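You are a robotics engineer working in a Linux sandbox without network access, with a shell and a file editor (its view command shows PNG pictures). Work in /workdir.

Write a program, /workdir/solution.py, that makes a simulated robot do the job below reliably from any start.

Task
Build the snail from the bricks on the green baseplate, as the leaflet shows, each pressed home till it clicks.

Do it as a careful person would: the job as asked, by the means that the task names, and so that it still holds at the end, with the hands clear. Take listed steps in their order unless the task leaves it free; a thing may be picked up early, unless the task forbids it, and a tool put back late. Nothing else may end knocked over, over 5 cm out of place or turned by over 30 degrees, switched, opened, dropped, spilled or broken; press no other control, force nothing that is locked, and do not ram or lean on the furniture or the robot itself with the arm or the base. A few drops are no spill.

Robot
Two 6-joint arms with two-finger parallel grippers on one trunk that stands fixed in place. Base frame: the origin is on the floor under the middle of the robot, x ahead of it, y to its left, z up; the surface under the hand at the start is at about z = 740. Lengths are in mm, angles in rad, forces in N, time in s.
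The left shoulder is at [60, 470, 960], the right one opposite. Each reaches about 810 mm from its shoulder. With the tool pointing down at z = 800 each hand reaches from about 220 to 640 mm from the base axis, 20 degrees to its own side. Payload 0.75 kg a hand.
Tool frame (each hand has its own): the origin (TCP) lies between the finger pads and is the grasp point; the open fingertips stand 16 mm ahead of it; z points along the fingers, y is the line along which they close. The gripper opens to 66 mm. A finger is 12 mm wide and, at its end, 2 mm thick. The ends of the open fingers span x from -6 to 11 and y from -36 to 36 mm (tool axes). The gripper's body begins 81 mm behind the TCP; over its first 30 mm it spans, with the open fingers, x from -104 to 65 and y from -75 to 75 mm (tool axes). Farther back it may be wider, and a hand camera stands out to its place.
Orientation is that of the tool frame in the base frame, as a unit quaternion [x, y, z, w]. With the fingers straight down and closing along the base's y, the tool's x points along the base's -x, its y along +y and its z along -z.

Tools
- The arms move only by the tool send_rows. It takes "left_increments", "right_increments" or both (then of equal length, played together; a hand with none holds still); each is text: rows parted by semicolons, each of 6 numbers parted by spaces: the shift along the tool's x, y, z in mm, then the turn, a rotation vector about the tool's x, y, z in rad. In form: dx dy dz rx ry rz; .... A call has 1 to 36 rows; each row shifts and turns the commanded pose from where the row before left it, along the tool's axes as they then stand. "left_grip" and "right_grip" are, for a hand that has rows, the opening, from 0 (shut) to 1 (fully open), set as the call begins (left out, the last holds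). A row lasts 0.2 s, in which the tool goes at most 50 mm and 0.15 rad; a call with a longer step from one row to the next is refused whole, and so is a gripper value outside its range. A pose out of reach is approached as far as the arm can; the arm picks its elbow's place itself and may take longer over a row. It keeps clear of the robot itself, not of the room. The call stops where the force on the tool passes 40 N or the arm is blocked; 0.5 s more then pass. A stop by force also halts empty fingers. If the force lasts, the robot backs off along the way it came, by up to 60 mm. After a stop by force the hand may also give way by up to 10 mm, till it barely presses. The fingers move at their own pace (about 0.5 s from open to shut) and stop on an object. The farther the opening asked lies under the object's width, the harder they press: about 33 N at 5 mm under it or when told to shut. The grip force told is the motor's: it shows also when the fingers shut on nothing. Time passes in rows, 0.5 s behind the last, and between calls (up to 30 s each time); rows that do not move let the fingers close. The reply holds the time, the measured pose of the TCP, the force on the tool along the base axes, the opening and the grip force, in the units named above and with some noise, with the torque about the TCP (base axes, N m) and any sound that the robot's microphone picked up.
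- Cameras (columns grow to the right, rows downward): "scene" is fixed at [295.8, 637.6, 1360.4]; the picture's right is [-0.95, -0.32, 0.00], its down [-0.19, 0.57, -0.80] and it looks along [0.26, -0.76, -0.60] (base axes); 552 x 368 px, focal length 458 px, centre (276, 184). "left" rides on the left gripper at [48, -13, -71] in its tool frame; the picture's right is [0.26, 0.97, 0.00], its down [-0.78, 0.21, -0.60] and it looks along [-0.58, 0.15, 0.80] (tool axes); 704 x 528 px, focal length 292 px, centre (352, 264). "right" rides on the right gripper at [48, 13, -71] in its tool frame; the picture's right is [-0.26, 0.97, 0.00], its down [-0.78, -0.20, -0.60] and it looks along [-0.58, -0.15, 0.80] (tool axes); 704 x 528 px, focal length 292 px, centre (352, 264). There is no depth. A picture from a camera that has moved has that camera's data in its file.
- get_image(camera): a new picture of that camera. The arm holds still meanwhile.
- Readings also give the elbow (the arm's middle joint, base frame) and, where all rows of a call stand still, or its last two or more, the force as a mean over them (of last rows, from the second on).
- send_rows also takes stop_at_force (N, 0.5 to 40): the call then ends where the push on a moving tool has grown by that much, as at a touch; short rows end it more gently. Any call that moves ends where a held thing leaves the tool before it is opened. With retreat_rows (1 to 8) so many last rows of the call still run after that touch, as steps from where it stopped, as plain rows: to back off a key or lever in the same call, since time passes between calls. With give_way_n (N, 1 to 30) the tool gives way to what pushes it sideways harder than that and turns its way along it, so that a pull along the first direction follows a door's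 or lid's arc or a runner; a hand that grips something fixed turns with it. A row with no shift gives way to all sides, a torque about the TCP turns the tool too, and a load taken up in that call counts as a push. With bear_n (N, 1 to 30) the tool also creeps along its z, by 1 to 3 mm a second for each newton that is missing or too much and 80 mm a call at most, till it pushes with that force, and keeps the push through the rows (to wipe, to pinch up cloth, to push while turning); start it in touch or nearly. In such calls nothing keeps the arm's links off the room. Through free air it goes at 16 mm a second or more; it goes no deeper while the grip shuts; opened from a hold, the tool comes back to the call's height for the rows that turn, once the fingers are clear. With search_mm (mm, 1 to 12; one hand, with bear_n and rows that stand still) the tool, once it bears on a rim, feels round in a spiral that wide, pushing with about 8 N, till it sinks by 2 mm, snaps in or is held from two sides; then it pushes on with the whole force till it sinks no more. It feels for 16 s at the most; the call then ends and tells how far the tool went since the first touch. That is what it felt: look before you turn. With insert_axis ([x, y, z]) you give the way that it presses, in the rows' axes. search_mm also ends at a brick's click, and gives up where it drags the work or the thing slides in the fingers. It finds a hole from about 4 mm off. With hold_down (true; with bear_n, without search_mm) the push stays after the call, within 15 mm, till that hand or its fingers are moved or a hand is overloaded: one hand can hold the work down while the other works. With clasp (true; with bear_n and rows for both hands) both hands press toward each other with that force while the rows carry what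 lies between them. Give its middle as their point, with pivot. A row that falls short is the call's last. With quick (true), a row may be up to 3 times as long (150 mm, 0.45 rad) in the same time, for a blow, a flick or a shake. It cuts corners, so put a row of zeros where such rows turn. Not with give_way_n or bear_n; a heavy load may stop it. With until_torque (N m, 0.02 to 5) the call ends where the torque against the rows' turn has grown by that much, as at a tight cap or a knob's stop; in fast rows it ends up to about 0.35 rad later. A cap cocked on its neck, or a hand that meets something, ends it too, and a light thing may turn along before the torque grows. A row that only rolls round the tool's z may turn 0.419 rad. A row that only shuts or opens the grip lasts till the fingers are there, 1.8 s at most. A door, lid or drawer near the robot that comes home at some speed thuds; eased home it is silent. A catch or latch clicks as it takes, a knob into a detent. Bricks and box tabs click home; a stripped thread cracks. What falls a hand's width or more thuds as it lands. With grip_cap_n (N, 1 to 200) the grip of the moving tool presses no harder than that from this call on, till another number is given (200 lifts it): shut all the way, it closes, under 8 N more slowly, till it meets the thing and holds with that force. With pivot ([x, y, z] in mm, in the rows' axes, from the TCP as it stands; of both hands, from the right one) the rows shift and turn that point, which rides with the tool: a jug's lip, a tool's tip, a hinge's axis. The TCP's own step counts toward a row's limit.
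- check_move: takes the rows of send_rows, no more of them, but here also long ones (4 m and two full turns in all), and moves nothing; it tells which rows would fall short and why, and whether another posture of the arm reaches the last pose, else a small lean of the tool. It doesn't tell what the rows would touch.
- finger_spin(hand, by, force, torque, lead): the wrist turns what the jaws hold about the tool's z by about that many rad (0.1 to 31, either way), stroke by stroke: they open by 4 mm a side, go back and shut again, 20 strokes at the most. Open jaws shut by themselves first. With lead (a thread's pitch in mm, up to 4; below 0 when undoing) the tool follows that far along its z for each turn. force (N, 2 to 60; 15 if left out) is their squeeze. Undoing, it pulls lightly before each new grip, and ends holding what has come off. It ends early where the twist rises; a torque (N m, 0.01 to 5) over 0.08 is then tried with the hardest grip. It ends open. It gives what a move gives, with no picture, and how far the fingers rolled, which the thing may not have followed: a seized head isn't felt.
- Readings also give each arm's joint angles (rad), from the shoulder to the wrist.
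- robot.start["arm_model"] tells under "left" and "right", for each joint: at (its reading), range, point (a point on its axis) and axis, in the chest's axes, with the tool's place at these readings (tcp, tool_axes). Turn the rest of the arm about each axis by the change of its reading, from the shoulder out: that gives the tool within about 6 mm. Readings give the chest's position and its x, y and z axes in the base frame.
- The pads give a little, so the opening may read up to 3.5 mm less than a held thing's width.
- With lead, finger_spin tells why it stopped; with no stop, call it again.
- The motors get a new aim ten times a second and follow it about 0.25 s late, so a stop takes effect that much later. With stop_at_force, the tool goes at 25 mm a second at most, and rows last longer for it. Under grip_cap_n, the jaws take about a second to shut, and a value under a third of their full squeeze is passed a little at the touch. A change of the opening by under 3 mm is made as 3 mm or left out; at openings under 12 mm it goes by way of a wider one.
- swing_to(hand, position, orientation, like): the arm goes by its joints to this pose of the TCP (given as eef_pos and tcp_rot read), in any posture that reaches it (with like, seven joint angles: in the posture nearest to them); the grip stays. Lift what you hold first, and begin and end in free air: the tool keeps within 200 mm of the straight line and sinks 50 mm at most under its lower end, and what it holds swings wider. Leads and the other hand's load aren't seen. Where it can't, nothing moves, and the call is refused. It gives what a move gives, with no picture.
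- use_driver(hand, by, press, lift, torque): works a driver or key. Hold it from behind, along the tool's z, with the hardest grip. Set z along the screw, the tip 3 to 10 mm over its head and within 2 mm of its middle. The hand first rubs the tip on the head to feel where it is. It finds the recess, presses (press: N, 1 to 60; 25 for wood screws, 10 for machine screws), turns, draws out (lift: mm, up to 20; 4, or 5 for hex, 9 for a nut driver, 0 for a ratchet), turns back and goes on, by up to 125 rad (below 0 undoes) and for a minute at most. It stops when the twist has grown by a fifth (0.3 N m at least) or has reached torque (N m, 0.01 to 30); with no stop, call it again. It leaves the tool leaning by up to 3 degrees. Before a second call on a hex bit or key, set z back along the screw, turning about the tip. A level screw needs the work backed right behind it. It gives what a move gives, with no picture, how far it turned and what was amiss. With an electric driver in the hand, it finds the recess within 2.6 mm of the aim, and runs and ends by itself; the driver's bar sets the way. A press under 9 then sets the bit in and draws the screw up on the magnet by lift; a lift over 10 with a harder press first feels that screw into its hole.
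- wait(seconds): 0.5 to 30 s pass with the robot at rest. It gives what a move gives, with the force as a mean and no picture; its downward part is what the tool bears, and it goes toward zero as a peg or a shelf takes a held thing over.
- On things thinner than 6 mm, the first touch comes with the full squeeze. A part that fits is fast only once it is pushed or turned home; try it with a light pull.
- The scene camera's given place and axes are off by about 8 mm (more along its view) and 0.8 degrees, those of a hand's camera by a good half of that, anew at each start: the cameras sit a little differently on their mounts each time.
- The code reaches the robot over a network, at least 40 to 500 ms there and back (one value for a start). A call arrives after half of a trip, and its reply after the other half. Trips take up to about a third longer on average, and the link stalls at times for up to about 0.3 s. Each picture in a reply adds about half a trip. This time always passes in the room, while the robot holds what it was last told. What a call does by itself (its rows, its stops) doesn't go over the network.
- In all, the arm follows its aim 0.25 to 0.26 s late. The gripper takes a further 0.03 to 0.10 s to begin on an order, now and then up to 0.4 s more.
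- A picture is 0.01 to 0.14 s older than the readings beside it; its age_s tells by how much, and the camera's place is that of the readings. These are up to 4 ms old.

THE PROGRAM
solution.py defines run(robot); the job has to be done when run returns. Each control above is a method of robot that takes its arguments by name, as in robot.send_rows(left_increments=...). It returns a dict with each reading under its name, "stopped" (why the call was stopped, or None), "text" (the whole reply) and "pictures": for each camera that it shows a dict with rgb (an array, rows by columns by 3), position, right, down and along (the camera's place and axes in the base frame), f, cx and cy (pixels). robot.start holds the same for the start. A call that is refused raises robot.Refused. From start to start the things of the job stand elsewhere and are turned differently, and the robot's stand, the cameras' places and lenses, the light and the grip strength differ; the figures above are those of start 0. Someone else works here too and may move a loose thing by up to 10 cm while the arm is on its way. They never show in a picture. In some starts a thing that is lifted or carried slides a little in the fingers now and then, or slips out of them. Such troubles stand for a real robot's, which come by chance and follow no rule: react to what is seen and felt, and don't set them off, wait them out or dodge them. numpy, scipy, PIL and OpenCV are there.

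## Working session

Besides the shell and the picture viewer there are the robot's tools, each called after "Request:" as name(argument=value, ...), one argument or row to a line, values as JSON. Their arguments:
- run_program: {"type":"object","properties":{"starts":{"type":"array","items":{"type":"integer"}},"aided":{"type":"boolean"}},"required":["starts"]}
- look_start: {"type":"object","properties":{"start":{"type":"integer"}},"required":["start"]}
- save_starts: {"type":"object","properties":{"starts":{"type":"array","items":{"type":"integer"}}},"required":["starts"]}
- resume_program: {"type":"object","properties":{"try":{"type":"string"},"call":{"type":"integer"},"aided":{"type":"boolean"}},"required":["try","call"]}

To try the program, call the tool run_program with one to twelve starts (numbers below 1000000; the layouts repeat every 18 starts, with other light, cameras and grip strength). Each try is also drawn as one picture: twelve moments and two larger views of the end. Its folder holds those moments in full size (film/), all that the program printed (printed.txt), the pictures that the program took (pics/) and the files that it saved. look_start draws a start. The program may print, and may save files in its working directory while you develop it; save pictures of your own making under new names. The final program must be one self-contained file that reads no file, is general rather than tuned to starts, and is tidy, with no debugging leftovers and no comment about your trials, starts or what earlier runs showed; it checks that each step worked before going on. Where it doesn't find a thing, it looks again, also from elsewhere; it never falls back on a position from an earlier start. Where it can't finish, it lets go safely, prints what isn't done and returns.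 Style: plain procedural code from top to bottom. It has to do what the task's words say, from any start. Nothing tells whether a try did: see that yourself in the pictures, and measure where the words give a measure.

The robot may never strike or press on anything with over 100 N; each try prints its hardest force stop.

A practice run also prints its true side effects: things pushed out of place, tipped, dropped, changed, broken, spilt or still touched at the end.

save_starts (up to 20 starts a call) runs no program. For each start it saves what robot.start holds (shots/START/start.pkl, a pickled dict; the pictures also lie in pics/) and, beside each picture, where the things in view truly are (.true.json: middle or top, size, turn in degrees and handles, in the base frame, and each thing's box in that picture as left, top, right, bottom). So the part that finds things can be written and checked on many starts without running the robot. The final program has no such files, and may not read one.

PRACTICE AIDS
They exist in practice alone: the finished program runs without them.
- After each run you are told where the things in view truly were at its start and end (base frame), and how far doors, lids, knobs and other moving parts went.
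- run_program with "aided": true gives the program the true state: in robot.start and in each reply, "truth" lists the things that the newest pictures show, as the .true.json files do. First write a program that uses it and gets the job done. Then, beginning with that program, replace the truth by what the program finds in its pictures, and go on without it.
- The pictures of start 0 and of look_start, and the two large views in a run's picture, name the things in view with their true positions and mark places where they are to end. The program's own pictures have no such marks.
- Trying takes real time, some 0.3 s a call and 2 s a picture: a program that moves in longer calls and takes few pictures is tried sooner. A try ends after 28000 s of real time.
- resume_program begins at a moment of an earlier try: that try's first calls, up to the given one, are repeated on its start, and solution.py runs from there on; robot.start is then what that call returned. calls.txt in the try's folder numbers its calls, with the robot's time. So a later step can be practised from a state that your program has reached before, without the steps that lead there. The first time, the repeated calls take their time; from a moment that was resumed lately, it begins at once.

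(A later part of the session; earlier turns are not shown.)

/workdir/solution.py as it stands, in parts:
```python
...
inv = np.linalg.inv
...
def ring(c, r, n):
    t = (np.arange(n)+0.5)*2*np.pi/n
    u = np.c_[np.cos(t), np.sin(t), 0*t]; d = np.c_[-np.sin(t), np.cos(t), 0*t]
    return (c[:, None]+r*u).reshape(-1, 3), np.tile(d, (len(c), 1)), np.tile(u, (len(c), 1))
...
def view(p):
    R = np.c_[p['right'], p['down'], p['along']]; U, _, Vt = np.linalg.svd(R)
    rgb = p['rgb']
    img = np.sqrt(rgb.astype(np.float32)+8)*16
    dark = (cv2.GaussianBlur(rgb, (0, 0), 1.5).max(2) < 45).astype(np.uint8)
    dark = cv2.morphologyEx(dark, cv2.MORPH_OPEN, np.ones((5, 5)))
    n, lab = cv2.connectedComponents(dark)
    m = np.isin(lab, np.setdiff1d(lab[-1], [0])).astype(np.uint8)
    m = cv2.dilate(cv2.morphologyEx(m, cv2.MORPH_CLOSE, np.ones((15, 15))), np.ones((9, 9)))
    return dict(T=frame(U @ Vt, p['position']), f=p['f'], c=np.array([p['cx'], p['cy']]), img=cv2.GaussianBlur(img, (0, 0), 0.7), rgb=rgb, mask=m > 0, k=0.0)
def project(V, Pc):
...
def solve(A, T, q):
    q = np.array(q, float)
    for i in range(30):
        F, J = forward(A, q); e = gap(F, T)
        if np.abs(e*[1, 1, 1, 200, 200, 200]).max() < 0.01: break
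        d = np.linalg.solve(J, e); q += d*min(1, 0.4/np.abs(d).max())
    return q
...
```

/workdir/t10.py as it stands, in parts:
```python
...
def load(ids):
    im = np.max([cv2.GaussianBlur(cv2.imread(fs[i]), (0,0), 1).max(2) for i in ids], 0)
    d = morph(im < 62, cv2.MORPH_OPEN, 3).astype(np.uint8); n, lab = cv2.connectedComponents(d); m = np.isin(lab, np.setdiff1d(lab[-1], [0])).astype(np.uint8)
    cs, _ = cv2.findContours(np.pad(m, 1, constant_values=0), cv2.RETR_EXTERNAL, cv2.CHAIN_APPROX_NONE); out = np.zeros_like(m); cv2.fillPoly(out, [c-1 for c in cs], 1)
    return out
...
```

```bash
cd /workdir; mkdir -p old; mv e*.py t*.py x*.py old/ 2>/dev/null; mv old/ev.py .
cat > p1_model.py <<'E'
"""Build the brick snail on the green baseplate.

Both hand cameras survey the table. The right hand draws the baseplate to where it
reaches all of it, and builds; the left hand passes it the bricks that lie too far.
Bricks are found by fitting their edges in the pictures. Each is set on its studs,
looked at, pressed till it clicks and looked at again.

Poses are 4 x 4 matrices; lengths are in mm, angles in rad and forces in N.
"""
import cv2
import numpy as np
from numpy.linalg import inv, norm
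from scipy.optimize import least_squares
from scipy.spatial.transform import Rotation

# ---------------------------------------------------------------- the job

TABLE = 740.0
PITCH, BRICK, THIN, PLAY = 16.0, 19.2, 6.4, 0.25
STUD_RADIUS, STUD_BORE, STUD_HEIGHT = 4.53, 3.0, 4.12
ROUND_RADIUS, SLOPE_LIP = 7.0, 7.0

# Studs along, studs across and height.
SIZES = {
    'base': (12, 6, THIN), '2x4': (4, 2, BRICK), '2x3': (3, 2, BRICK),
    '2x2': (2, 2, BRICK), 'slope': (2, 2, BRICK), 'plate': (2, 2, THIN),
    'round': (1, 1, BRICK),
}

# The leaflet's order: colour, kind, the column and row of the piece's middle, its
# height over the baseplate, and whether it is turned round to slope to the tail.
LEAFLET = [
    ('yellow', 'slope', 0.5, 2.5, 0, True),
    ('yellow', '2x4', 3.5, 2.5, 0, False),
    ('yellow', '2x4', 7.5, 2.5, 0, False),
    ('red', '2x3', 2, 2.5, BRICK, False),
    ('red', '2x3', 5, 2.5, BRICK, False),
    ('yellow', '2x2', 8.5, 2.5, BRICK, False),
    ('red', '2x2', 1.5, 2.5, 2 * BRICK, False),
    ('white', '2x2', 3.5, 2.5, 2 * BRICK, False),
    ('blue', '2x2', 5.5, 2.5, 2 * BRICK, False),
    ('yellow', '2x3', 9, 2.5, 2 * BRICK, False),
    ('red', 'slope', 1.5, 2.5, 3 * BRICK, True),
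    ('blue', '2x2', 3.5, 2.5, 3 * BRICK, False),
    ('blue', 'slope', 5.5, 2.5, 3 * BRICK, False),
    ('blue', 'plate', 3.5, 2.5, 4 * BRICK, False),
    ('yellow', 'plate', 9.5, 2.5, 3 * BRICK, False),
    ('black', 'round', 9, 2, 3 * BRICK + THIN, False),
    ('black', 'round', 9, 3, 3 * BRICK + THIN, False),
]

# ---------------------------------------------------------------- the hand

TIP = 16.0
FINGER_CORNERS = np.array([[7, -34.4, TIP], [7, 34.4, TIP]])
# Sections of a finger in tool axes: z, x from, x to, thickness.
FINGER = np.array([[TIP, -6, 7, 3], [-39, -14, 18, 25], [-54, -16, 31, 36], [-75, -20, 31, 40]])
# What a joint's aim leads it by at rest, and what friction adds either way.
SAG = np.array([0.7, -25, -8, 0, 6, 2]) / 1000
FRICTION = np.array([2.8, 19, 6, 2.7, 4.3, 2.8]) / 1000
# Stiffness of the shoulder and the elbow, in N mm per rad.
SHOULDER_STIFFNESS, ELBOW_STIFFNESS = 220e3, 315e3

# All that is known of the robot and the table.
world = {}


class Setback(Exception):
    """A step did not work; the job is taken up again from what is then seen."""


# ---------------------------------------------------------------- poses

SAME = np.eye(4)


def frame(rotation=SAME[:3, :3], position=(0, 0, 0)):
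    pose = np.eye(4)
    pose[:3, :3] = rotation
    pose[:3, 3] = position
    return pose


def turn(vector):
    return Rotation.from_rotvec(vector).as_matrix()


def flat(x, y, z, yaw=0.0):
    return frame(turn([0, 0, yaw]), [x, y, z])


def moved(step):
    """The pose made of a shift and a rotation vector."""
    return frame(turn(step[3:]), step[:3])


def step_of(pose):
    return np.r_[pose[:3, 3], Rotation.from_matrix(pose[:3, :3]).as_rotvec()]


def gap(start, end):
    """Shift and rotation vector from one pose to another, in base axes."""
    return step_of(frame(end[:3, :3] @ start[:3, :3].T, end[:3, 3] - start[:3, 3]))


def apply(pose, points):
    return points @ pose[:3, :3].T + pose[:3, 3]


def raised(pose, height):
    return flat(0, 0, height) @ pose


def yaw_of(pose):
    return np.arctan2(pose[1, 0], pose[0, 0])


def wrapped(angle):
    return (angle + np.pi) % (2 * np.pi) - np.pi


def pointing(position, yaw, lean=0.0):
    """A tool that points down, or forward by lean, with its camera facing along yaw."""
    return frame(turn([0, 0, yaw]) @ turn([0, -lean, 0]) @ np.diag([-1, 1, -1]), position)


def span(reach, step):
    count = round(reach / step)
    return np.arange(-count, count + 1) * step


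def grid(xs, ys, zs=(0,), angles=(0,), axis=2):
    """All combinations of these shifts and of turns about one axis, as poses."""
    x, y, z, angle = (values.ravel() for values in np.meshgrid(xs, ys, zs, angles))
    poses = np.tile(SAME, (len(x), 1, 1))
    i, j = (axis + 1) % 3, (axis + 2) % 3
    poses[:, i, i] = poses[:, j, j] = np.cos(angle)
    poses[:, j, i], poses[:, i, j] = np.sin(angle), -np.sin(angle)
    poses[:, :3, 3] = np.c_[x, y, z]
    return poses


# ---------------------------------------------------------------- shapes

def rings(centres, radius, count):
    """Points on level circles, with their tangents and outward directions."""
    angle = (np.arange(count) + 0.5) * 2 * np.pi / count
    outward = np.tile(np.c_[np.cos(angle), np.sin(angle), 0 * angle], (len(centres), 1))
    points = np.repeat(centres, count, axis=0) + radius * outward
    return points, np.cross([0, 0, 1], outward), outward


def make_shape(kind):
    """Faces, edges and studs of a piece, from the middle of its underside."""
    columns, rows, height = SIZES[kind]
    a, b = columns * PITCH / 2 - PLAY, rows * PITCH / 2 - PLAY
    if kind == 'round':
        a = b = ROUND_RADIUS
    studs = np.array([[(i - (columns - 1) / 2) * PITCH, (j - (rows - 1) / 2) * PITCH, height]
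                      for i in range(1 if kind == 'slope' else columns) for j in range(rows)])
    front = [(a, 0, SLOPE_LIP), (0, 0, height)] if kind == 'slope' else [(a, 0, height)]
    profile = np.array([(-a, 0, 0), (a, 0, 0), *front, (-a, 0, height)])
    following = np.roll(profile, -1, axis=0)
    normals = np.cross([0, 1, 0], following - profile)
    normals /= norm(normals, axis=1)[:, None]
    planes = np.r_[np.c_[normals, (normals * profile).sum(1)], [[0, 1, 0, b], [0, -1, 0, b]]]
    side, count, edges = np.array([0, b, 0]), len(profile), []
    for i, (here, there) in enumerate(zip(profile, following)):
        edges += [(here - side, here + side, i, (i - 1) % count),
                  (here + side, there + side, i, count),
                  (here - side, there - side, i, count + 1)]
    corners = np.r_[profile + side, profile - side]
    if kind == 'round':
        corners = rings(np.array([[0, 0, 0], [0, 0, height]]), a, 12)[0]
    hull = np.r_[corners, rings(studs + [0, 0, STUD_HEIGHT], STUD_RADIUS, 8)[0]]
    alike = {'slope': 1, 'round': 12}.get(kind, 4 if a == b else 2)
    return dict(kind=kind, a=a, b=b, height=height, top=height + STUD_HEIGHT, studs=studs,
                planes=planes, edges=edges, hull=hull, alike=alike,
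                radius=norm(corners[:, :2], axis=1).max())


SHAPES = {kind: make_shape(kind) for kind in SIZES}
PIECES = [dict(colour=colour, shape=SHAPES[kind],
               place=flat((column - 5.5) * PITCH, (row - 2.5) * PITCH, THIN + level, np.pi * back))
          for colour, kind, column, row, level, back in LEAFLET]


def alike_poses(shape, pose):
    """The poses in which a piece looks the same."""
    return [pose @ flat(0, 0, 0, 2 * np.pi * k / shape['alike']) for k in range(shape['alike'])]


def distance_to(shape, pose, points):
    """From each point to the box round a piece; below zero inside it."""
    middle = np.array([0, 0, shape['top'] / 2])
    beyond = np.abs(apply(inv(pose), points) - middle) - [shape['a'], shape['b'], middle[2]]
    return norm(beyond.clip(0), axis=1) + beyond.max(1).clip(None, 0)


def outline(shape, eye):
    """Points on the edges that face the eye, and the edges' directions."""
    points, tangents = [], []

    def add_line(start, end):
        length = norm(end - start)
        count = max(2, int(length / 2))
        points.append(start + np.outer((np.arange(count) + 0.5) / count, end - start))
        tangents.append(np.tile((end - start) / length, (count, 1)))

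    def add_rings(centres, radius, count, near_half=False):
        point, tangent, outward = rings(centres, radius, count)
        keep = ((eye - point) * outward).sum(1) > (0 if near_half else -np.inf)
        points.append(point[keep])
        tangents.append(tangent[keep])

    if shape['kind'] == 'round':
        add_rings(shape['studs'], ROUND_RADIUS, 32)
        add_rings(np.zeros((1, 3)), ROUND_RADIUS, 32, near_half=True)
        spread = np.arccos(min(1, ROUND_RADIUS / norm(eye[:2])))
        for angle in np.arctan2(eye[1], eye[0]) + np.array([-spread, spread]):
            foot = ROUND_RADIUS * np.array([np.cos(angle), np.sin(angle), 0])
            add_line(foot, foot + [0, 0, shape['height']])
    else:
        facing = shape['planes'][:, :3] @ eye > shape['planes'][:, 3]
        for start, end, i, j in shape['edges']:
            if facing[i] or facing[j]:
                add_line(start, end)
    for radius in (STUD_RADIUS, STUD_BORE):
        add_rings(shape['studs'] + [0, 0, STUD_HEIGHT], radius, 16)
    add_rings(shape['studs'], STUD_RADIUS, 16, near_half=True)
    return np.vstack(points), np.vstack(tangents)


def cylinders_hide(feet, radius, height, points, rays):
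    offset, rays = points[:, None] - feet, rays[:, None]
    a = (rays[..., :2] ** 2).sum(-1) + 1e-9
    b = (offset[..., :2] * rays[..., :2]).sum(-1)
    root = np.sqrt((b * b - a * ((offset[..., :2] ** 2).sum(-1) - (radius - 0.05) ** 2)).clip(0))
    low, high = -offset[..., 2] / rays[..., 2], (height - 0.05 - offset[..., 2]) / rays[..., 2]
    enter = np.maximum((-b - root) / a, np.minimum(low, high)).clip(0)
    leave = np.minimum((-b + root) / a, np.maximum(low, high)).clip(None, 1)
    return (leave > enter).any(1)


def hides(shape, points, eye):
    """Which of the points the piece hides from the eye; all in the piece's axes."""
    rays = eye - points
    if shape['kind'] == 'round':
        hidden = cylinders_hide(np.zeros((1, 3)), ROUND_RADIUS, shape['height'], points, rays)
    else:
        normals = shape['planes'][:, :3].T
        rate = rays @ normals
        crossing = (shape['planes'][:, 3] - 0.05 - points @ normals) / (rate + 1e-9)
        enter = np.where(rate < 0, crossing, 0).max(1).clip(0)
        hidden = enter < np.where(rate >= 0, crossing, 1).min(1).clip(None, 1)
    return hidden | cylinders_hide(shape['studs'], STUD_RADIUS, STUD_HEIGHT, points, rays)


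def finger_section(section, width, side):
    z, back, front, thickness = section
    return [[x, side * (width / 2 + y), z] for x in (back, (back + front) / 2, front)
            for y in (0, thickness)]


def hand_points(width):
    """Points on the fingers, the camera and the gripper's body, in tool axes."""
    points = []
    for z in (TIP, 10, 4, -3, -10, -20, -30, -42, -54, -68):
        section = [np.interp(-z, -FINGER[:, 0], column) for column in FINGER.T]
        points += finger_section(section, width, 1) + finger_section(section, width, -1)
    camera = grid([30, 50, 72], span(36, 18), [-60])[:, :3, 3]
    body = grid(np.linspace(-104, 65, 9), span(75, 25), [-81])[:, :3, 3]
    return np.r_[points, camera, body]


E
cat > p2_sight.py <<'E'
# ---------------------------------------------------------------- pictures

def camera_pose(picture):
    u, _, vt = np.linalg.svd(np.c_[picture['right'], picture['down'], picture['along']])
    return frame(u @ vt, picture['position'])


def blur(image, sigma):
    return cv2.GaussianBlur(image, (0, 0), sigma)


def morph(mask, operation, size):
    disc = cv2.getStructuringElement(cv2.MORPH_ELLIPSE, (size, size))
    return cv2.morphologyEx(mask.astype(np.uint8), operation, disc) > 0


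def make_view(picture):
    """A picture with its gradients; the root evens out edges in light and shade."""
    image = blur(np.sqrt(picture['rgb'].astype(np.float32) + 8) * 16, 0.7)
    return dict(rgb=picture['rgb'], image=image, f=picture['f'],
                centre=np.array([picture['cx'], picture['cy']]) - 0.5)


def gradients(image):
    return cv2.Sobel(image, -1, 1, 0) / 8, cv2.Sobel(image, -1, 0, 1) / 8


def project(view, points):
    """Pixels of points given in the camera's axes."""
    return view['f'] * points[:, :2] / points[:, 2:].clip(3) + view['centre']


def pixels(view, points):
    """Pixel indices of points in the base frame, and which of them are in sight."""
    local = apply(inv(view['pose']), points)
    uv = project(view, local)
    seen = (local[:, 2] > 20) & (uv > 4).all(1) & (uv < np.array(view['mask'].shape[::-1]) - 5).all(1)
    u, v = np.where(seen[:, None], uv, 0).round().astype(int).T
    return (v, u), seen & ~view['mask'][v, u]


def on_plane(view, uv, pose, z):
    """Where the pixels' rays meet the plane at height z in the axes of pose."""
    camera = inv(pose) @ view['pose']
    rays = np.c_[(uv - view['centre']) / view['f'], np.ones(len(uv))] @ camera[:3, :3].T
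    return camera[:3, 3] + rays * (z - camera[2, 3]) / rays[:, 2:].clip(None, -0.02)


def seen_from_above(view, image, corner, scale, size):
    """The image as it falls on the level plane through corner; zero where it is hidden."""
    lens = np.r_[np.c_[view['f'] * np.eye(2), view['centre']], [[0, 0, 1]]]
    plane = np.c_[SAME[:, :2] / scale, np.r_[corner, 1]]
    matrix = lens @ inv(view['pose'])[:3] @ plane
    flags = cv2.INTER_LINEAR | cv2.WARP_INVERSE_MAP
    j, i = np.mgrid[:size[1], :size[0]]
    seen = cv2.warpPerspective(np.float32(~view['mask']), matrix, size, flags=flags) > 0.99
    seen &= matrix[2, 0] * i + matrix[2, 1] * j + matrix[2, 2] > 20
    return cv2.warpPerspective(np.float32(image), matrix, size, flags=flags), seen


def covered_by(view, points):
    """The pixels in the hull of points given in the camera's axes."""
    mask = np.zeros(view['rgb'].shape[:2], np.uint8)
    uv = project(view, points).round().clip(-4000, 4000).astype(np.int32)
    cv2.fillConvexPoly(mask, cv2.convexHull(uv), 1)
    return mask > 0


def silhouette(view, shape, pose):
    return covered_by(view, apply(inv(view['pose']) @ pose, shape['hull']))


def finger_mask(view, mount, margin):
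    mask = np.zeros(view['rgb'].shape[:2], bool)
    for side in (-1, 1):
        sections = [finger_section(section, view['width'], side) for section in FINGER]
        for lower, upper in zip(sections, sections[1:]):
            mask |= covered_by(view, apply(inv(mount), np.array(lower + upper)))
    return morph(mask, cv2.MORPH_DILATE, 2 * margin + 1)


def finger_corners(views, mount):
    """Pixels of the open fingertips, which are all that stays dark in every view."""
    brightest = np.max([view['rgb'].max(2) for view in views], axis=0)
    found = []
    for corner in FINGER_CORNERS:
        onward = corner + [1, -np.sign(corner[1]), 0]
        near, far = project(views[0], apply(inv(mount), np.array([corner, onward])))
        u0, v0 = near.astype(int) - 50
        patch = cv2.resize(brightest[v0:v0 + 100, u0:u0 + 100], None, fx=3, fy=3,
                           interpolation=cv2.INTER_CUBIC)
        level, _ = cv2.threshold(patch, 0, 1, cv2.THRESH_OTSU)
        dark = morph(patch < level, cv2.MORPH_OPEN, 3)
        v, u = np.nonzero(largest_part(dark))
        uv = (np.c_[u, v] + 0.5) / 3 - 0.5 + [u0, v0]
        found.append(uv[np.argmax(uv @ (far - near))])
    return np.array(found)


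def largest_part(mask):
    count, labels, stats, _ = cv2.connectedComponentsWithStats(mask.astype(np.uint8), connectivity=4)
    return labels == 1 + np.argmax(stats[1:, cv2.CC_STAT_AREA]) if count > 1 else mask


def surfaces(view):
    """Masks of the bare table and of each colour, judged against the table's own tint."""
    gx, gy = gradients(view['image'])
    edge = np.sqrt((blur(gx, 0.7) ** 2 + blur(gy, 0.7) ** 2).sum(2))
    rgb, clear = blur(np.float32(view['rgb']), 1) + 4, ~view['mask']
    calm = clear & (edge < 3) & (rgb.max(2) < 1.8 * rgb.min(2)) & (rgb.max(2) > 50)
    table = largest_part(morph(calm, cv2.MORPH_OPEN, 5))
    tint = np.median(rgb[table if table.any() else clear], axis=0)
    hue, saturation, value = cv2.split(cv2.cvtColor(np.float32(rgb / tint), cv2.COLOR_RGB2HSV))
    black = clear & (value < 0.33) & (saturation < 0.5)
    vivid = clear & ~black & (saturation > 0.2)
    pale = ~morph(vivid | black | ~clear, cv2.MORPH_DILATE, 7)
    white = morph(morph(pale & (edge > 4.5), cv2.MORPH_CLOSE, 13) & pale, cv2.MORPH_OPEN, 13)
    return dict(table=table & ~vivid, pale=pale, black=black, white=white,
                yellow=vivid & (hue > 15) & (hue < 70), green=vivid & (hue > 80) & (hue < 180),
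                blue=vivid & (hue > 190) & (hue < 270), red=vivid & ((hue < 15) | (hue > 300)))


# ---------------------------------------------------------------- fitting shapes to edges

def visible_edges(view, pose, parts, others):
    """Edge points of the parts (shape, place in pose) that nothing hides, and their directions."""
    eye = view['pose'][:3, 3]
    points, tangents = [], []
    for shape, place in parts:
        point, tangent = outline(shape, apply(inv(pose @ place), eye))
        points.append(apply(place, point))
        tangents.append(tangent @ place[:3, :3].T)
    points, tangents = np.vstack(points), np.vstack(tangents)
    seen = pixels(view, apply(pose, points))[1]
    for shape, where in [*others, *((shape, pose @ place) for shape, place in parts[::-1])]:
        back = inv(where)
        seen[seen] = ~hides(shape, apply(back @ pose, points[seen]), apply(back, eye))
    return points[seen], tangents[seen]


def edge_normals(view, pose, points, tangents):
    """The edge points in the camera's axes, their pixels and the edges' normals there."""
    relative = inv(view['pose']) @ pose
    local = apply(relative, points)
    uv = project(view, local)
    along = project(view, apply(relative, points + 0.1 * tangents)) - uv
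    along /= norm(along, axis=1)[:, None] + 1e-9
    return local, uv, np.c_[-along[:, 1], along[:, 0]]


def edge_field(view, sigma):
    """The direction of the picture's edges, as a vector at twice their angle."""
    if sigma not in view:
        gx, gy = gradients(view['image'])
        xx, yy, xy = (blur((a * b).sum(2), sigma) for a, b in ((gx, gx), (gy, gy), (gx, gy)))
        view[sigma] = np.dstack([xx - yy, 2 * xy]) * (~view['mask'] / (xx + yy + 6))[..., None]
    return view[sigma]


def seek(view, pose, parts, moves, others=(), sigma=1.5, most=400):
    """The best of the moves from pose, its match with the edges (-1 to 1) and their number."""
    points, tangents = visible_edges(view, pose, parts, others)
    count = len(points)
    if count < 20:
        return pose, 0.0, count
    some = np.linspace(0, count - 1, min(count, most)).astype(int)
    nx, ny = edge_normals(view, pose, points[some], tangents[some])[2].T
    wanted = np.float32(np.c_[nx * nx - ny * ny, 2 * nx * ny])
    tried = np.float32(inv(view['pose']) @ pose @ moves)
    local = tried[:, :3, :3] @ np.float32(points[some].T) + tried[:, :3, 3:]
    scale = np.float32(view['f']) / local[:, 2].clip(1)
    u, v = (local[:, k] * scale + np.float32(view['centre'][k]) for k in (0, 1))
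    match = (cv2.remap(edge_field(view, sigma), u, v, cv2.INTER_LINEAR) * wanted).sum(2).mean(1)
    return pose @ moves[np.argmax(match)], float(match.max()), count


def rate(view, pose, parts, others=()):
    """How well the parts match at this pose, and the weight of that evidence."""
    _, match, count = seek(view, pose, parts, SAME[None], others, 0.8, 3000)
    return match, (match - 0.35) * count


def edges_nearby(view, uv, normals, reach):
    """Offsets along each normal, with the strength of the edge found at each."""
    offsets = np.arange(-reach - 1, reach + 1.01, 0.5)
    xy = np.float32(uv[:, None] + normals[:, None] * offsets[:, None])
    profile = cv2.remap(view['image'], xy[..., 0], xy[..., 1], cv2.INTER_CUBIC,
                        borderMode=cv2.BORDER_REPLICATE)
    slope = norm(profile[:, 2:] - profile[:, :-2], axis=2)
    before, here, after = slope[:, :-2], slope[:, 1:-1], slope[:, 2:]
    peak = (here >= before) & (here > after)
    refined = 0.25 * (before - after) / np.minimum(before - 2 * here + after, -1e-6)
    return offsets[2:-2] + refined * peak, here * peak


def fit(view, start, parts, others=(), slack=(3, 0.02), widths=(2.5, 1.5, 1, 0.8)):
    """Draw the parts onto the picture's edges. Returns the pose and its information matrix."""
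    pose, information = start, np.zeros((6, 6))
    prior = np.diag(np.repeat(slack, 3) ** -2.0)
    for width in widths:
        points, tangents = visible_edges(view, pose, parts, others)
        if len(points) < 10:
            break
        for _ in range(2):
            local, uv, normals = edge_normals(view, pose, points, tangents)
            offsets, strength = edges_nearby(view, uv, normals, 2.5 * width + 1)
            push = np.c_[normals, -(normals * local[:, :2]).sum(1) / local[:, 2]]
            push = view['f'] / local[:, 2:] * push @ (inv(view['pose']) @ pose)[:3, :3]
            jacobian = np.c_[push, np.cross(points, push)]
            strayed, step = step_of(inv(start) @ pose), np.zeros(6)
            for _ in range(4):
                miss = (offsets - (jacobian @ step)[:, None]) / width
                weights = strength ** 2 * np.exp(-0.5 * miss ** 2)
                total = weights.sum(1)
                target = (weights * offsets).sum(1) / (total + 1e-9)
                weighted = jacobian.T * (total / (total + 30) / (8 * width ** 2))
                information = weighted @ jacobian
                step = np.linalg.solve(information + prior, weighted @ target - prior @ strayed)
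            pose = pose @ moved(step)
    return pose, information


# ---------------------------------------------------------------- finding the baseplate

def stud_tops(view, z):
    """Points at height z round which the picture shows a stud's ring."""
    scale, size = 1.5, 990
    corner = np.r_[view['pose'][:2, 3] + 100 * view['pose'][:2, 2] - size / scale / 2, z]
    image, seen = seen_from_above(view, view['image'], corner, scale, (size, size))
    gx, gy = gradients(image)
    xx, yy, xy = (gx * gx).sum(2), (gy * gy).sum(2), (gx * gy).sum(2)
    weight = seen / (xx + yy + 4)
    v, u = np.mgrid[-8:9, -8:9]
    band = np.abs(np.hypot(u, v) / scale - 3.7) < 1.3
    kernel = band / band.sum() * np.exp(2j * np.arctan2(v, u))
    response = (cv2.filter2D((xx - yy) * weight, -1, kernel.real)
                + cv2.filter2D(2 * xy * weight, -1, kernel.imag))
    peaks = seen & (response > 0.25) & (response == cv2.dilate(response, np.ones((15, 15))))
    j, i = np.nonzero(peaks)
    return corner + np.c_[i, j, 0 * i] / scale


def stud_lattice(view, green):
    """The lattice of studs on green: its pose and the cells with a stud; else None."""
    top = SHAPES['base']['top']
    studs = stud_tops(view, TABLE + top)
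    index, seen = pixels(view, studs)
    studs = studs[seen & morph(green, cv2.MORPH_DILATE, 15)[index]]
    if len(studs) < 10:
        return None
    apart = (studs[:, None, :2] - studs[:, :2]) @ [1, 1j]
    cross = ((np.abs(np.abs(apart) - PITCH) < 1.8) * np.exp(4j * np.angle(apart))).sum(1)
    order = np.abs((np.abs(apart) < 36) @ cross) * (np.abs(cross) > 2.5)
    if order.max() < 15:
        return None
    seed = flat(*studs[order.argmax(), :2], TABLE, np.angle(cross[order.argmax()]) / 4)
    uv = project(view, apply(inv(view['pose']), studs))
    units, change = np.array([5, 5, 10, 0.03, 0.03, 0.1]), np.zeros(6)

    def placed(change):
        return on_plane(view, uv, seed @ moved(change * units), top)[:, :2]

    for radius in (26, 40, 60, 90, 130, 220, 220):
        points = placed(change)
        cells = np.round(points / PITCH)
        use = (norm(points - PITCH * cells, axis=1) < 3) & (norm(points, axis=1) < radius)
        change = least_squares(lambda x: np.r_[2 * (placed(x) - PITCH * cells)[use].ravel(), x],
                               change, loss='soft_l1').x
    return seed @ moved(change * units), cells[use].astype(int)


def find_baseplate(view):
    """The baseplate's pose, up to half a turn, if the picture leaves no doubt; else None."""
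    surface = surfaces(view)
    found = stud_lattice(view, surface['green'])
    if found is None:
        return None
    lattice, cells = found
    i, j = np.mgrid[-14:15, -14:15]
    evidence = np.zeros(i.size)
    for dx, dy in ((-5, -5), (-5, 5), (5, -5), (5, 5)):
        points = np.c_[i.ravel() * PITCH + dx, j.ravel() * PITCH + dy, np.full(i.size, THIN)]
        index, seen = pixels(view, apply(lattice, points))
        evidence += seen * (1.0 * surface['green'][index] - surface['pale'][index]) / 4
    evidence = evidence.reshape(i.shape)
    evidence[cells[:, 0] + 14, cells[:, 1] + 14] = 1
    options = sorted((evidence[a:a + n, b:b + m].sum(), a, b, n, m) for n, m in ((12, 6), (6, 12))
                     for a in range(15 - n, 15) for b in range(15 - m, 15))
    score, a, b, n, m = options[-1]
    if score < 15 or score - options[-2][0] < 1:
        return None
    middle = (np.array([a + (n - 1) / 2, b + (m - 1) / 2]) - 14) * PITCH
    return lattice @ flat(*middle, 0, 0 if n > m else np.pi / 2)


def track(view, pose, parts, others=()):
    """The pose of the baseplate and what is built on it, sought near pose, and its match."""
    near = grid(span(9, 1), span(9, 1), angles=span(0.06, 0.015))
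    pose = fit(view, seek(view, pose, parts, near, others)[0], parts, others)[0]
    for _ in range(6):
        options = [pose @ flat(x, y, 0) for x, y in
                   ((0, 0), (PITCH, 0), (-PITCH, 0), (0, PITCH), (0, -PITCH))]
        ratings = np.array([rate(view, option, parts, others) for option in options])
        best = ratings[:, 1].argmax()
        if best == 0:
            break
        pose = fit(view, options[best], parts, others)[0]
    return pose, ratings[best, 0]


# ---------------------------------------------------------------- finding loose bricks

def best_upright_pose(view, shape, points, sigma):
    """The pose in which the shape best matches the edges round these points of the table."""
    middle, parts = points.mean(0), [(shape, SAME)]
    reach = np.maximum(8, np.ptp(points, axis=0) / 2 - shape['b'])
    shifts = grid(span(reach[0], 2), span(reach[1], 2))
    tries = []
    for yaw in np.arange(0, 2 * np.pi / shape['alike'], np.pi / 24):
        spin = flat(0, 0, 0, yaw)
        pose = flat(middle[0], middle[1], TABLE) @ spin
        tries.append(seek(view, pose, parts, spin.T @ shifts @ spin, sigma=sigma, most=200))
    pose = max(tries, key=lambda found: found[1])[0]
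    return fit(view, pose, parts, slack=(2, 0.015), widths=(2 * sigma, 2, 1.2, 0.8))[0]


def identify(view, colour, blob):
    """The upright piece that best explains a patch of colour; else None."""
    v, u = np.nonzero(blob)
    points, eye = on_plane(view, np.c_[u, v], SAME, TABLE + 12), view['pose'][:3, 3]
    ray = points.mean(0) - eye
    area = len(u) * (ray @ view['pose'][:3, 2] / view['f']) ** 2
    if (norm(ray) > min(400, -2 * ray[2]) or np.ptp(points, axis=0).max() > 150
            or area < (70 if colour == 'black' else 300)):
        return None
    options = []
    for kind in sorted({kind for its_colour, kind, *_ in LEAFLET if its_colour == colour}):
        shape = SHAPES[kind]
        pose = best_upright_pose(view, shape, points, 1.5 if norm(ray) > 200 else 3.0)
        match, evidence = rate(view, pose, [(shape, SAME)])
        area = silhouette(view, shape, pose) & ~view['mask']
        filled = (area & blob).sum() / max(1, area.sum())
        whole = pixels(view, apply(pose, outline(shape, apply(inv(pose), eye))[0]))[1].mean()
        if match > 0.5 and filled > 0.5:
            options.append(dict(colour=colour, shape=shape, pose=pose, match=match, whole=whole,
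                                evidence=evidence * filled ** 2, grade=whole ** 4 / norm(ray)))
    best = max(options, key=lambda option: option['evidence'], default=None)
    return best if best and best['whole'] > 0.8 else None


def find_bricks(view, surface, ignored):
    """All upright pieces in the picture, outside the ignored pixels."""
    found = []
    for colour in ('yellow', 'red', 'blue', 'black', 'white'):
        mask = morph(surface[colour] & ~ignored, cv2.MORPH_CLOSE, 5)
        for _ in range(2):
            count, labels = cv2.connectedComponents(np.uint8(morph(mask, cv2.MORPH_OPEN, 3)))
            mask = np.zeros_like(mask)
            for blob in (labels == k for k in range(1, count)):
                brick = identify(view, colour, blob)
                if brick:
                    found.append(brick)
                    area = silhouette(view, brick['shape'], brick['pose'])
                    ignored = ignored | morph(area, cv2.MORPH_DILATE, 7)
                    mask |= blob & ~ignored
    return found


E
```

```text
(no output)
```

```bash
cd /workdir; cat > p3_arm.py <<'E'
# ---------------------------------------------------------------- the arms

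JOINTS = [0, 1, 3, 4, 5, 6]
WAIST, SHOULDER, ELBOW, ROLL, WRIST, SPIN = range(6)


def make_arm(start, name):
    """An arm's state: its chain, joint angles as read and as aimed, and its camera's mount."""
    model, chest = start['arm_model'][name], np.array(start['chest position'])
    at, limits, point, axis = (np.array(model[key], float)[JOINTS]
                               for key in ('at', 'range', 'point', 'axis'))
    u, _, vt = np.linalg.svd(np.array(model['tool_axes']).T)
    arm = dict(name=name, side=1 if name == 'left' else -1, at=at, limits=limits,
               point=point + chest, axis=axis / norm(axis, axis=1)[:, None],
               home=frame(u @ vt, model['tcp'] + chest), error=np.zeros(6), lag=SAG.copy(),
               way=np.zeros(6), held=None, corners=None, parked=False)
    arm['hand_length'] = norm(arm['home'][:3, 3] - arm['point'][WRIST])
    take_reading(arm, start)
    arm['aim'] = arm['q'] + SAG
    mount = inv(forward(arm, arm['q'])[0]) @ camera_pose(start['pictures'][name])
    arm['given_mount'] = arm['mount'] = frame(mount[:3, :3], [48, -13 * arm['side'], -71])
    return arm


def forward(arm, q):
    """The tool's pose and Jacobian at these joint angles."""
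    pose, axes, points = SAME, np.zeros((6, 3)), np.zeros((6, 3))
    for j, rotation in enumerate(turn(arm['axis'] * (q - arm['at'])[:, None])):
        axes[j], points[j] = pose[:3, :3] @ arm['axis'][j], apply(pose, arm['point'][j])
        pose = pose @ frame(rotation, arm['point'][j] - rotation @ arm['point'][j])
    pose = pose @ arm['home']
    return pose, np.r_[np.cross(axes, pose[:3, 3] - points).T, axes.T]


def solve(arm, goal, q):
    """Joint angles near q that give this pose; else None."""
    for _ in range(30):
        pose, jacobian = forward(arm, q)
        miss = gap(pose, goal)
        if np.abs(miss * [1, 1, 1, 200, 200, 200]).max() < 0.01:
            return q
        step = np.linalg.lstsq(jacobian, miss, rcond=None)[0]
        q = q + step * min(1, 0.4 / np.abs(step).max())
    return None


def tool(arm):
    """Where the tool truly is, going by the calibration."""
    return forward(arm, arm['q'] + arm['error'])[0]


def outward(arm, point):
    """Direction from the shoulder to a point, as an angle about the vertical."""
    return np.arctan2(*(point[:2] - arm['point'][SHOULDER][:2])[::-1])


def stretch(arm, pose):
    """Distance from the shoulder to the wrist."""
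    return norm(pose[:3, 3] - arm['hand_length'] * pose[:3, 2] - arm['point'][SHOULDER])


def posture(arm, pose):
    """Joint readings for a pose, elbow up and away from the limits; else None."""
    if stretch(arm, pose) > 598:
        return None
    waist = outward(arm, pose[:3, 3] - arm['hand_length'] * pose[:3, 2])
    spin = wrapped(waist - yaw_of(pose) - np.pi)
    q = solve(arm, pose, np.array([waist, 0.7, 1.2, 0, 1.1, spin]))
    if q is None:
        return None
    q = wrapped(q - arm['error'])
    free = (q > arm['limits'][:, 0] + 0.04) & (q < arm['limits'][:, 1] - 0.04)
    return q if free.all() and q[WRIST] > 0.2 and abs(q[ROLL]) < 1.5 else None


def within_reach(arm, pose):
    """The pose, drawn toward the shoulder as far as is needed."""
    angle = outward(arm, pose[:3, 3])
    while stretch(arm, pose) > 592 and norm(pose[:2, 3] - arm['point'][SHOULDER][:2]) > 300:
        pose = flat(-3 * np.cos(angle), -3 * np.sin(angle), 0) @ pose
    return pose


def take_reading(arm, reply):
    name = arm['name']
    pose = frame(Rotation.from_quat(reply[name + '_tcp_rot']).as_matrix(), reply[name + '_eef_pos'])
    coarse = np.array(reply[name + '_joint angles'])[JOINTS]
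    fine = solve(arm, pose, coarse)
    arm.update(q=coarse if fine is None else fine, position=pose[:3, 3],
               width=reply[name + '_gripper_width'])
    if 'click' in reply.get('text', ''):
        world['clicked'] = True
    note_reply(arm, reply)


def anchor(arm):
    """Give the aim as a whole pose, since it drifts over many increments."""
    pose = forward(arm, arm['aim'])[0]
    take_reading(arm, world['robot'].swing_to(
        hand=arm['name'], position=pose[:3, 3].tolist(),
        orientation=Rotation.from_matrix(pose[:3, :3]).as_quat().tolist(),
        like=np.insert(arm['aim'], 2, 0).tolist()))


def send(arm, aims, grip=None, rest=1):
    """Take the arm through these joint aims. Returns False if the move was stopped."""
    rows, last = [], forward(arm, arm['aim'])[0]
    for before, after in zip([arm['aim'], *aims], aims):
        step = step_of(inv(last) @ forward(arm, after)[0])
        count = int(max(norm(step[:3]) / 44, norm(step[3:]) / 0.135)) + 1
        for aim in np.linspace(before, after, count + 1)[1:]:
            pose = forward(arm, aim)[0]
            rows.append(step_of(inv(last) @ pose))
            last = pose
    rows += [np.zeros(6)] * rest
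    for first in range(0, len(rows), 36):
        text = '; '.join(' '.join('%.5f' % value for value in row) for row in rows[first:first + 36])
        order = {arm['name'] + '_increments': text}
        if grip is not None:
            order[arm['name'] + '_grip'] = min(1.0, grip / 66)
        reply = world['robot'].send_rows(**order)
        take_reading(arm, reply)
        if reply['stopped']:
            arm.update(aim=arm['q'].copy(), way=np.zeros(6))
            return False
    if len(aims):
        arm['aim'] = aims[-1].copy()
    return True


def set_grip(arm, width):
    send(arm, [], grip=width, rest=5)


def glide(arm, *goals, step=28, grip=None, touching=False):
    """Move in straight lines through the goals, leading each joint by its sag and friction."""
    start, last, way, aims = arm['q'], arm['q'], arm['way'], []
    for goal in goals:
        end = posture(arm, goal)
        if end is None:
            raise Setback('a pose is out of reach')
        here, there = forward(arm, start)[0][:3, 3], forward(arm, end)[0][:3, 3]
        change = end - start
        turning = np.abs(change[[WAIST, ROLL, SPIN]]).sum() + abs(change[[SHOULDER, ELBOW, WRIST]].sum())
        count = int(max(norm(there - here) / step, turning / 0.12)) + 1
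        for share in np.arange(1, count + 1) / count:
            q = start + share * change
            straight = solve(arm, frame(forward(arm, q)[0][:3, :3], here + share * (there - here)), q)
            if straight is not None and straight[ELBOW] > 0.1 and np.abs(straight - q).max() < 0.6:
                q = straight
            moving = np.abs(q - last) > 0.001
            way, last = np.where(moving, np.sign(q - last), way), np.where(moving, q, last)
            aims.append(q + arm['lag'] + FRICTION * way)
        start = end
    arm.update(way=way, parked=False)
    if not send(arm, aims, grip):
        raise Setback('the arm was stopped')
    if not touching:
        lag = (arm['lag'] + arm['aim'] - arm['q'] - FRICTION * way) / 2
        arm['lag'] = lag.clip(SAG - 0.02, SAG + 0.02)


def swing_shoulder(arm, rise, force=0.0):
    """Raise or lower the tool by the shoulder alone, so that friction holds the other joints."""
    lever = -forward(arm, arm['q'])[1][2, SHOULDER]
    arm['way'][SHOULDER] = -1 if rise > 0 else 1
    aim = arm['aim'].copy()
    aim[SHOULDER] = ((arm['q'] + arm['lag'] + FRICTION * arm['way'])[SHOULDER]
                     - rise / lever + force * lever / SHOULDER_STIFFNESS)
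    return send(arm, np.linspace(arm['aim'], aim, 4)[1:], rest=2)


def bear(arm, resting, force):
    """Push straight down by this force more than the resting aim does."""
    levers = -forward(arm, arm['q'])[1][2]
    aim = resting.copy()
    aim[SHOULDER] += force * levers[SHOULDER] / SHOULDER_STIFFNESS
    aim[ELBOW] += force * levers[ELBOW] / ELBOW_STIFFNESS
    return send(arm, np.linspace(arm['aim'], aim, 4)[1:], rest=2)


def landing_miss(arm, goal):
    """How far the tool is over the goal, and by what it would miss it if the shoulder sank."""
    pose, jacobian = forward(arm, arm['q'] + arm['error'])
    miss = gap(pose, goal)
    return -miss[2], miss - jacobian[:, SHOULDER] / jacobian[2, SHOULDER] * miss[2]


def nudge(arm, goal, radius):
    """Inch the waist and wrist till the shoulder alone would land the tool on the goal."""
    joints = [WAIST, WRIST, SPIN]
    for count in range(24):
        height, miss = landing_miss(arm, goal)
        if norm(miss[:2]) + 0.5 * radius * abs(miss[5]) < 0.45 + 0.012 * count or height < 1:
            break
        jacobian = forward(arm, arm['q'] + arm['error'])[1][[0, 1, 5]][:, joints]
        change = np.linalg.solve(jacobian, miss[[0, 1, 5]])
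        change *= np.abs(change) * [450, 200, radius] > [0.2, 0.25, 0.15]
        way = np.where(change == 0, arm['way'][joints], np.sign(change))
        aim = arm['aim'].copy()
        aim[joints] += 0.7 * change + 0.5 * FRICTION[joints] * (way - arm['way'][joints])
        arm['way'][joints] = way
        if not send(arm, [aim]):
            raise Setback('the arm was stopped')
    note('nudge', count, 'h', height, 'miss', miss[:2], np.degrees(miss[3:]))


# ---------------------------------------------------------------- the hand cameras

def look(arm):
    """A new picture from the hand's camera, with the camera's pose."""
    picture = world['robot'].get_image(camera=arm['name'])['pictures'][arm['name']]
    rotation = camera_pose(picture)[:3, :3] @ arm['given_mount'][:3, :3].T
    q = solve(arm, frame(rotation, arm['position']), arm['q'])
    if q is not None:
        arm['q'] = q
    view = dict(make_view(picture), q=arm['q'], width=arm['width'])
    return placed_view(arm, view)


def placed_view(arm, view):
    """The view with the pose and the finger mask that the present calibration gives."""
    view['pose'] = forward(arm, view['q'] + arm['error'])[0] @ arm['mount']
    view['mask'] = finger_mask(view, arm['mount'], 18 if arm['mount'] is arm['given_mount'] else 3)
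    return view


def calibrate(arm, sightings):
    """Fit the joints' errors and the camera's mount to the fingertips and to sightings
    (view, pose in the camera's axes, information) of the resting baseplate.

    Returns the baseplate's pose, or None if the sightings disagree.
    """
    first = sightings[0][0]['pose'] @ sightings[0][1]
    spread = np.r_[0.005, 0.012, 0.012, 0.025, 0.025, 0.08, 5, 5, 7, [0.007] * 3, 100, 100, 3, 1]
    floor = np.diag([0.4] * 3 + [0.002] * 3) ** 2
    weights = [np.linalg.cholesky(inv(30 * inv(information) + floor)).T
               for _, _, information in sightings]

    def model(x):
        x = x * spread
        base = flat(first[0, 3] + x[12], first[1, 3] + x[13], TABLE + x[14], yaw_of(first) + x[15])
        return x[:6], moved(x[6:12]) @ arm['given_mount'], base

    def misses(x):
        error, mount, base = model(x)
        tips = project(sightings[0][0], apply(inv(mount), FINGER_CORNERS)) - arm['corners']
        return np.concatenate([x, tips.ravel()] + [
            weight @ step_of(inv(forward(arm, view['q'] + error)[0] @ mount @ local) @ base)
            for (view, local, _), weight in zip(sightings, weights)])

    result = least_squares(misses, np.zeros(16), loss='soft_l1')
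    note('calibrate', arm['name'], len(sightings), 'cost', result.cost, np.degrees(result.x[:6] * spread[:6]), result.x[6:9] * spread[6:9], model(result.x)[2][:3, 3])
    if result.cost > 15 + 2.5 * len(sightings):
        return None
    arm['error'], arm['mount'], base = model(result.x)
    return base


E
cat > p4_job.py <<'E'
# ---------------------------------------------------------------- what stands where

MAP_CORNER, MAP_CELL, MAP_SIZE = np.array([160.0, -720.0, TABLE]), 5.0, (130, 240)


def built_parts():
    return [(SHAPES['base'], SAME)] + [(piece['shape'], piece['place']) for piece in world['built']]


def obstacles(apart_from=None):
    """Shape and pose of all that stands on the table."""
    return ([(brick['shape'], brick['pose']) for brick in world['loose'] if brick is not apart_from]
            + [(shape, world['base'] @ place) for shape, place in built_parts()])


def clearance(points, things):
    return min(distance_to(shape, pose, points).min() for shape, pose in things)


def map_value(name, points):
    cells = np.round((points[:, :2] - MAP_CORNER[:2]) / MAP_CELL).astype(int)
    i, j = cells.clip(0, np.array(MAP_SIZE) - 1).T
    return world[name][j, i]


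def map_table():
    """From the bare table seen so far: the room to its bounds, and the depth past its far ones."""
    table = np.uint8(world['bare'])
    for shape, pose in obstacles():
        cells = (apply(pose, shape['hull'])[:, :2] - MAP_CORNER[:2]) / MAP_CELL
        cv2.fillConvexPoly(table, cv2.convexHull(cells.round().astype(np.int32)), 1)
    table = largest_part(morph(morph(table, cv2.MORPH_CLOSE, 11), cv2.MORPH_OPEN, 5))
    open_air = np.maximum.accumulate(table[:, ::-1], axis=1)[:, ::-1]
    world['room'] = MAP_CELL * cv2.distanceTransform(np.uint8(table), cv2.DIST_L2, 3)
    world['beyond'] = MAP_CELL * cv2.distanceTransform(np.uint8(~open_air), cv2.DIST_L2, 3)
    note_map()


def overhang(points):
    """How far the points reach past the bare table, toward what may stand behind it."""
    return max(0, (map_value('beyond', points) - 0.2 * (points[:, 2] - TABLE)).max())


def scan(view):
    """Bring the list of loose bricks up to date with a picture. Returns those seen in it."""
    surface = surfaces(view)
    bare, seen = seen_from_above(view, surface['table'], MAP_CORNER, 1 / MAP_CELL, MAP_SIZE)
    j, i = np.mgrid[:MAP_SIZE[1], :MAP_SIZE[0]]
    eye = (view['pose'][:3, 3] - MAP_CORNER) / MAP_CELL
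    world['bare'] |= seen & (bare > 0.5) & (np.hypot(i - eye[0], j - eye[1]) < 1.5 * eye[2])
    work = np.zeros_like(view['mask'])
    for shape, place in built_parts()[1:]:
        work |= silhouette(view, shape, world['base'] @ place)
    found = [brick for brick in find_bricks(view, surface, morph(work, cv2.MORPH_DILATE, 15))
             if distance_to(SHAPES['base'], world['base'], brick['pose'][None, :3, 3])[0] > 0]
    loose = []
    for brick in world['loose']:
        area = silhouette(view, brick['shape'], brick['pose'])
        middle = brick['pose'][None, :3, 3]
        in_sight = pixels(view, middle)[1][0] and norm(middle - view['pose'][:3, 3]) < 350
        if not (in_sight and surface['table'][area & ~view['mask']].mean() > 0.8):
            loose.append(brick)
    for brick in found:
        rivals = [other for other in loose if same_spot(brick, other)]
        if all(brick['grade'] > 0.8 * other['grade'] for other in rivals):
            loose = [other for other in loose if not same_spot(brick, other)] + [brick]
    world['loose'] = loose
    return found


def same_spot(brick, other):
    apart = norm(brick['pose'][:2, 3] - other['pose'][:2, 3])
    if brick['colour'] == other['colour']:
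        return apart < max(24, brick['shape']['b'] + other['shape']['b'] - 2)
    return apart < 0.7 * (brick['shape']['b'] + other['shape']['b'])


def same_sort(brick, other):
    return brick['colour'] == other['colour'] and brick['shape'] is other['shape']


def forget(brick):
    world['loose'] = [other for other in world['loose'] if other is not brick]


# ---------------------------------------------------------------- getting about

def travel(arm, goal, grip=None):
    """Go to a pose over whatever stands on the way."""
    start = tool(arm)
    line = np.linspace(start[:3, 3], goal[:3, 3], 20) * [1, 1, 0] + [0, 0, TABLE]
    top = TABLE + SHAPES['2x2']['top']
    for shape, place in built_parts() if world['base'] is not None else []:
        pose = world['base'] @ place
        if distance_to(shape, frame(pose[:3, :3], [*pose[:2, 3], TABLE]), line).min() < 85:
            top = max(top, pose[2, 3] + shape['top'])
    height = top + 42 + 40 * max(norm(pose[:2, 2]) for pose in (start, goal))
    way = [within_reach(arm, raised(pose, height - pose[2, 3]))
           for pose in (start, goal) if pose[2, 3] < height - 5]
    glide(arm, *way, goal, grip=grip)


def park(arm):
    if not arm['parked']:
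        now = tool(arm)
        rest = pointing([330, 400 * arm['side'], 960], -arm['side'] * 0.5)
        glide(arm, within_reach(arm, raised(now, max(0, 890 - now[2, 3]))), rest)
        arm['parked'] = True


def call_on(name):
    """The arm of that name, with the other one out of its way."""
    park(world['left' if name == 'right' else 'right'])
    return world[name]


def overlook(arm, point, height, swing=0.0):
    """Look down on a point, with the camera facing outward but for the swing."""
    yaw = outward(arm, point) + swing
    travel(arm, within_reach(arm, pointing([point[0], point[1], TABLE + height], yaw)), grip=66)
    return look(arm)


def sight_baseplate(view, others=()):
    """Find the baseplate anywhere in a picture: its pose and information matrix, or None."""
    pose = find_baseplate(view)
    if pose is None:
        return None
    parts = built_parts()
    options = [fit(view, option, parts, others, slack=(50, 0.3))
               for option in alike_poses(SHAPES['base'], pose)[:2 if world['built'] else 1]]
    pose, information = max(options, key=lambda option: rate(view, option[0], parts, others)[1])
    if not world['built'] and np.cos(yaw_of(pose) - world['heading']) < 0:
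        pose, information = fit(view, pose @ flat(0, 0, 0, np.pi), parts, others, slack=(50, 0.3))
    if not world['built']:
        world['heading'] = yaw_of(pose)
    return (pose, information) if rate(view, pose, parts, others)[0] > 0.35 else None


def calibrate_on_baseplate(arm, views, vantages):
    """Calibrate on these views and on more from round the baseplate. Returns all the views."""
    for _ in range(3):
        sightings = []

        def note_down(view):
            found = sight_baseplate(view)
            if found:
                sightings.append((view, inv(view['pose']) @ found[0], found[1]))
                world['base'] = flat(*found[0][:2, 3], TABLE, yaw_of(found[0]))

        for view in views:
            note_down(view)
        if world['base'] is None:
            raise Setback('the baseplate is not seen')
        for height, swing in vantages:
            views = views + [overlook(arm, world['base'][:3, 3], height, swing)]
            note_down(views[-1])
        base = calibrate(arm, sightings) if len(sightings) > 1 else None
        if base is not None:
            world['base'] = base
            return views
        views, vantages = [], [(170, 0), (150, 0.7), (150, -0.7), (120, 0.2)]
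    raise Setback('the camera could not be calibrated')


def sweep(arm, x, height, swing):
    """Pictures from along the arm's side of the table."""
    views = []
    for y in range(-470, -100, 90) if arm['side'] < 0 else range(400, 100, -90):
        pose = pointing([x, y, TABLE + height], -arm['side'] * (1.31 + swing), -0.15)
        travel(arm, within_reach(arm, pose), grip=66)
        views.append(look(arm))
    return views


def survey(x=450, height=180, swing=0.0):
    """Look over the whole table with both hands; the first time, calibrate them too."""
    for name in ('right', 'left'):
        arm = call_on(name)
        views = sweep(arm, x, height, swing)
        if arm['mount'] is arm['given_mount']:
            arm['corners'] = finger_corners(views, arm['mount'])
            views += calibrate_on_baseplate(arm, views, [(160, 0.6), (140, -0.6)])[-2:]
        for view in views:
            scan(placed_view(arm, view))
    map_table()
    note_loose()


def refind_baseplate(arm):
    """Look for the baseplate round where it last was."""
    for height, swing in ((150, 0), (200, 0.5), (200, -0.5), (240, 0)):
        view = overlook(arm, world['base'][:3, 3], height, swing)
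        found = sight_baseplate(view)
        if found:
            world['base'] = found[0]
            scan(view)
            return
    raise Setback('the baseplate is not seen')


# ---------------------------------------------------------------- picking and putting

def grasp_on(shape, yaw, lean=0.0):
    """The tool's pose in a piece's axes, and the width between the fingers."""
    tips = 0 if shape['height'] < BRICK else 6
    middle = [-3 if shape['kind'] == 'slope' else 0, 0, tips + 6 * (np.cos(lean) + np.sin(lean))]
    width = 2 * (shape['b'] if abs(np.sin(yaw)) < 0.5 else shape['a'])
    return pointing(middle, yaw, lean) @ flat(0, 0, 6 - TIP), width


def awkwardness(arm, pose, width, things):
    """A cost for having the open hand at a pose; infinite where it cannot be."""
    q = posture(arm, pose)
    if q is None or stretch(arm, raised(pose, 45)) > 596 or abs(q[SPIN]) > 2.9:
        return np.inf
    points = apply(pose, hand_points(width + 16))
    room = clearance(points, things)
    if room < 0.5:
        return np.inf
    return (8 * max(0, 7 - room) + 2 * overhang(points) + 3 * abs(q[SPIN]) + 10 * abs(q[ROLL])
            + max(0, stretch(arm, pose) - 570) + 60 * norm(pose[:2, 2]))


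def grasp_options(arm, brick, yaws, leans):
    """The ways to take a brick, the easiest first: cost, its pose, the grasp and the width."""
    options, things = [], obstacles(apart_from=brick)
    for pose in alike_poses(brick['shape'], brick['pose']):
        for yaw in yaws:
            for lean in leans:
                grasp, width = grasp_on(brick['shape'], yaw, lean)
                cost = awkwardness(arm, pose @ grasp, width, things)
                if cost < np.inf:
                    options.append((cost, pose, grasp, width))
    return sorted(options, key=lambda option: option[0])


def hand_yaw(piece):
    """The hand faces the snail's head; for the round bricks, which stand abreast, across it."""
    across = np.pi / 2 if piece['shape']['kind'] == 'round' else 0
    return across - yaw_of(piece['place'])


def building_grasp(brick, piece):
    """The way for the right hand to take a brick for that piece's place; else None."""
    options = grasp_options(world['right'], brick, [hand_yaw(piece)], [0])
    return options[0] if options and options[0][0] < 70 else None


def holds(arm):
    return arm['held'] is not None and abs(arm['width'] - arm['held']['width']) < 6


def close_on(arm, brick, pose, grasp, width):
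    """Go down round a brick, shut the hand on it and lift it."""
    goal, thin = pose @ grasp, brick['shape']['height'] < BRICK
    glide(arm, raised(goal, 24), step=10, grip=width + 18)
    for _ in range(3):
        glide(arm, raised(goal, -3 if thin else 0), step=5, touching=thin)
        miss = gap(tool(arm), goal)
        if norm(miss[:2]) < 2.5 and miss[2] > -3.5:
            break
        glide(arm, raised(goal, 24), step=10)
    else:
        raise Setback('the fingers did not get round the brick')
    set_grip(arm, 0)
    place = inv(tool(arm)) @ pose
    place[1, 3] = 0
    arm['held'] = dict(brick, place=place, width=width - 1)
    note('grasp miss', miss[:3], 'width', arm['width'])
    if not holds(arm):
        raise Setback('the brick is not in the hand')
    forget(brick)
    glide(arm, within_reach(arm, raised(tool(arm), 42)), step=12)
    if not holds(arm):
        raise Setback('the brick slipped out')


def pick(arm, brick, option):
    """Go over a loose brick, make sure of it from close by and take it."""
    _, expected, grasp, width = option
    travel(arm, raised(expected @ grasp, 45), grip=66)
    anchor(arm)
    forget(brick)
    view = look(arm)
    for seen in scan(view):
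        if same_sort(seen, brick) and norm(seen['pose'][:2, 3] - expected[:2, 3]) < 25:
            pose = flat(*seen['pose'][:3, 3], yaw_of(expected if seen['shape']['kind'] == 'round' else seen['pose']))
            pose = min(alike_poses(seen['shape'], pose), key=lambda pose: abs(gap(pose, expected)[5]))
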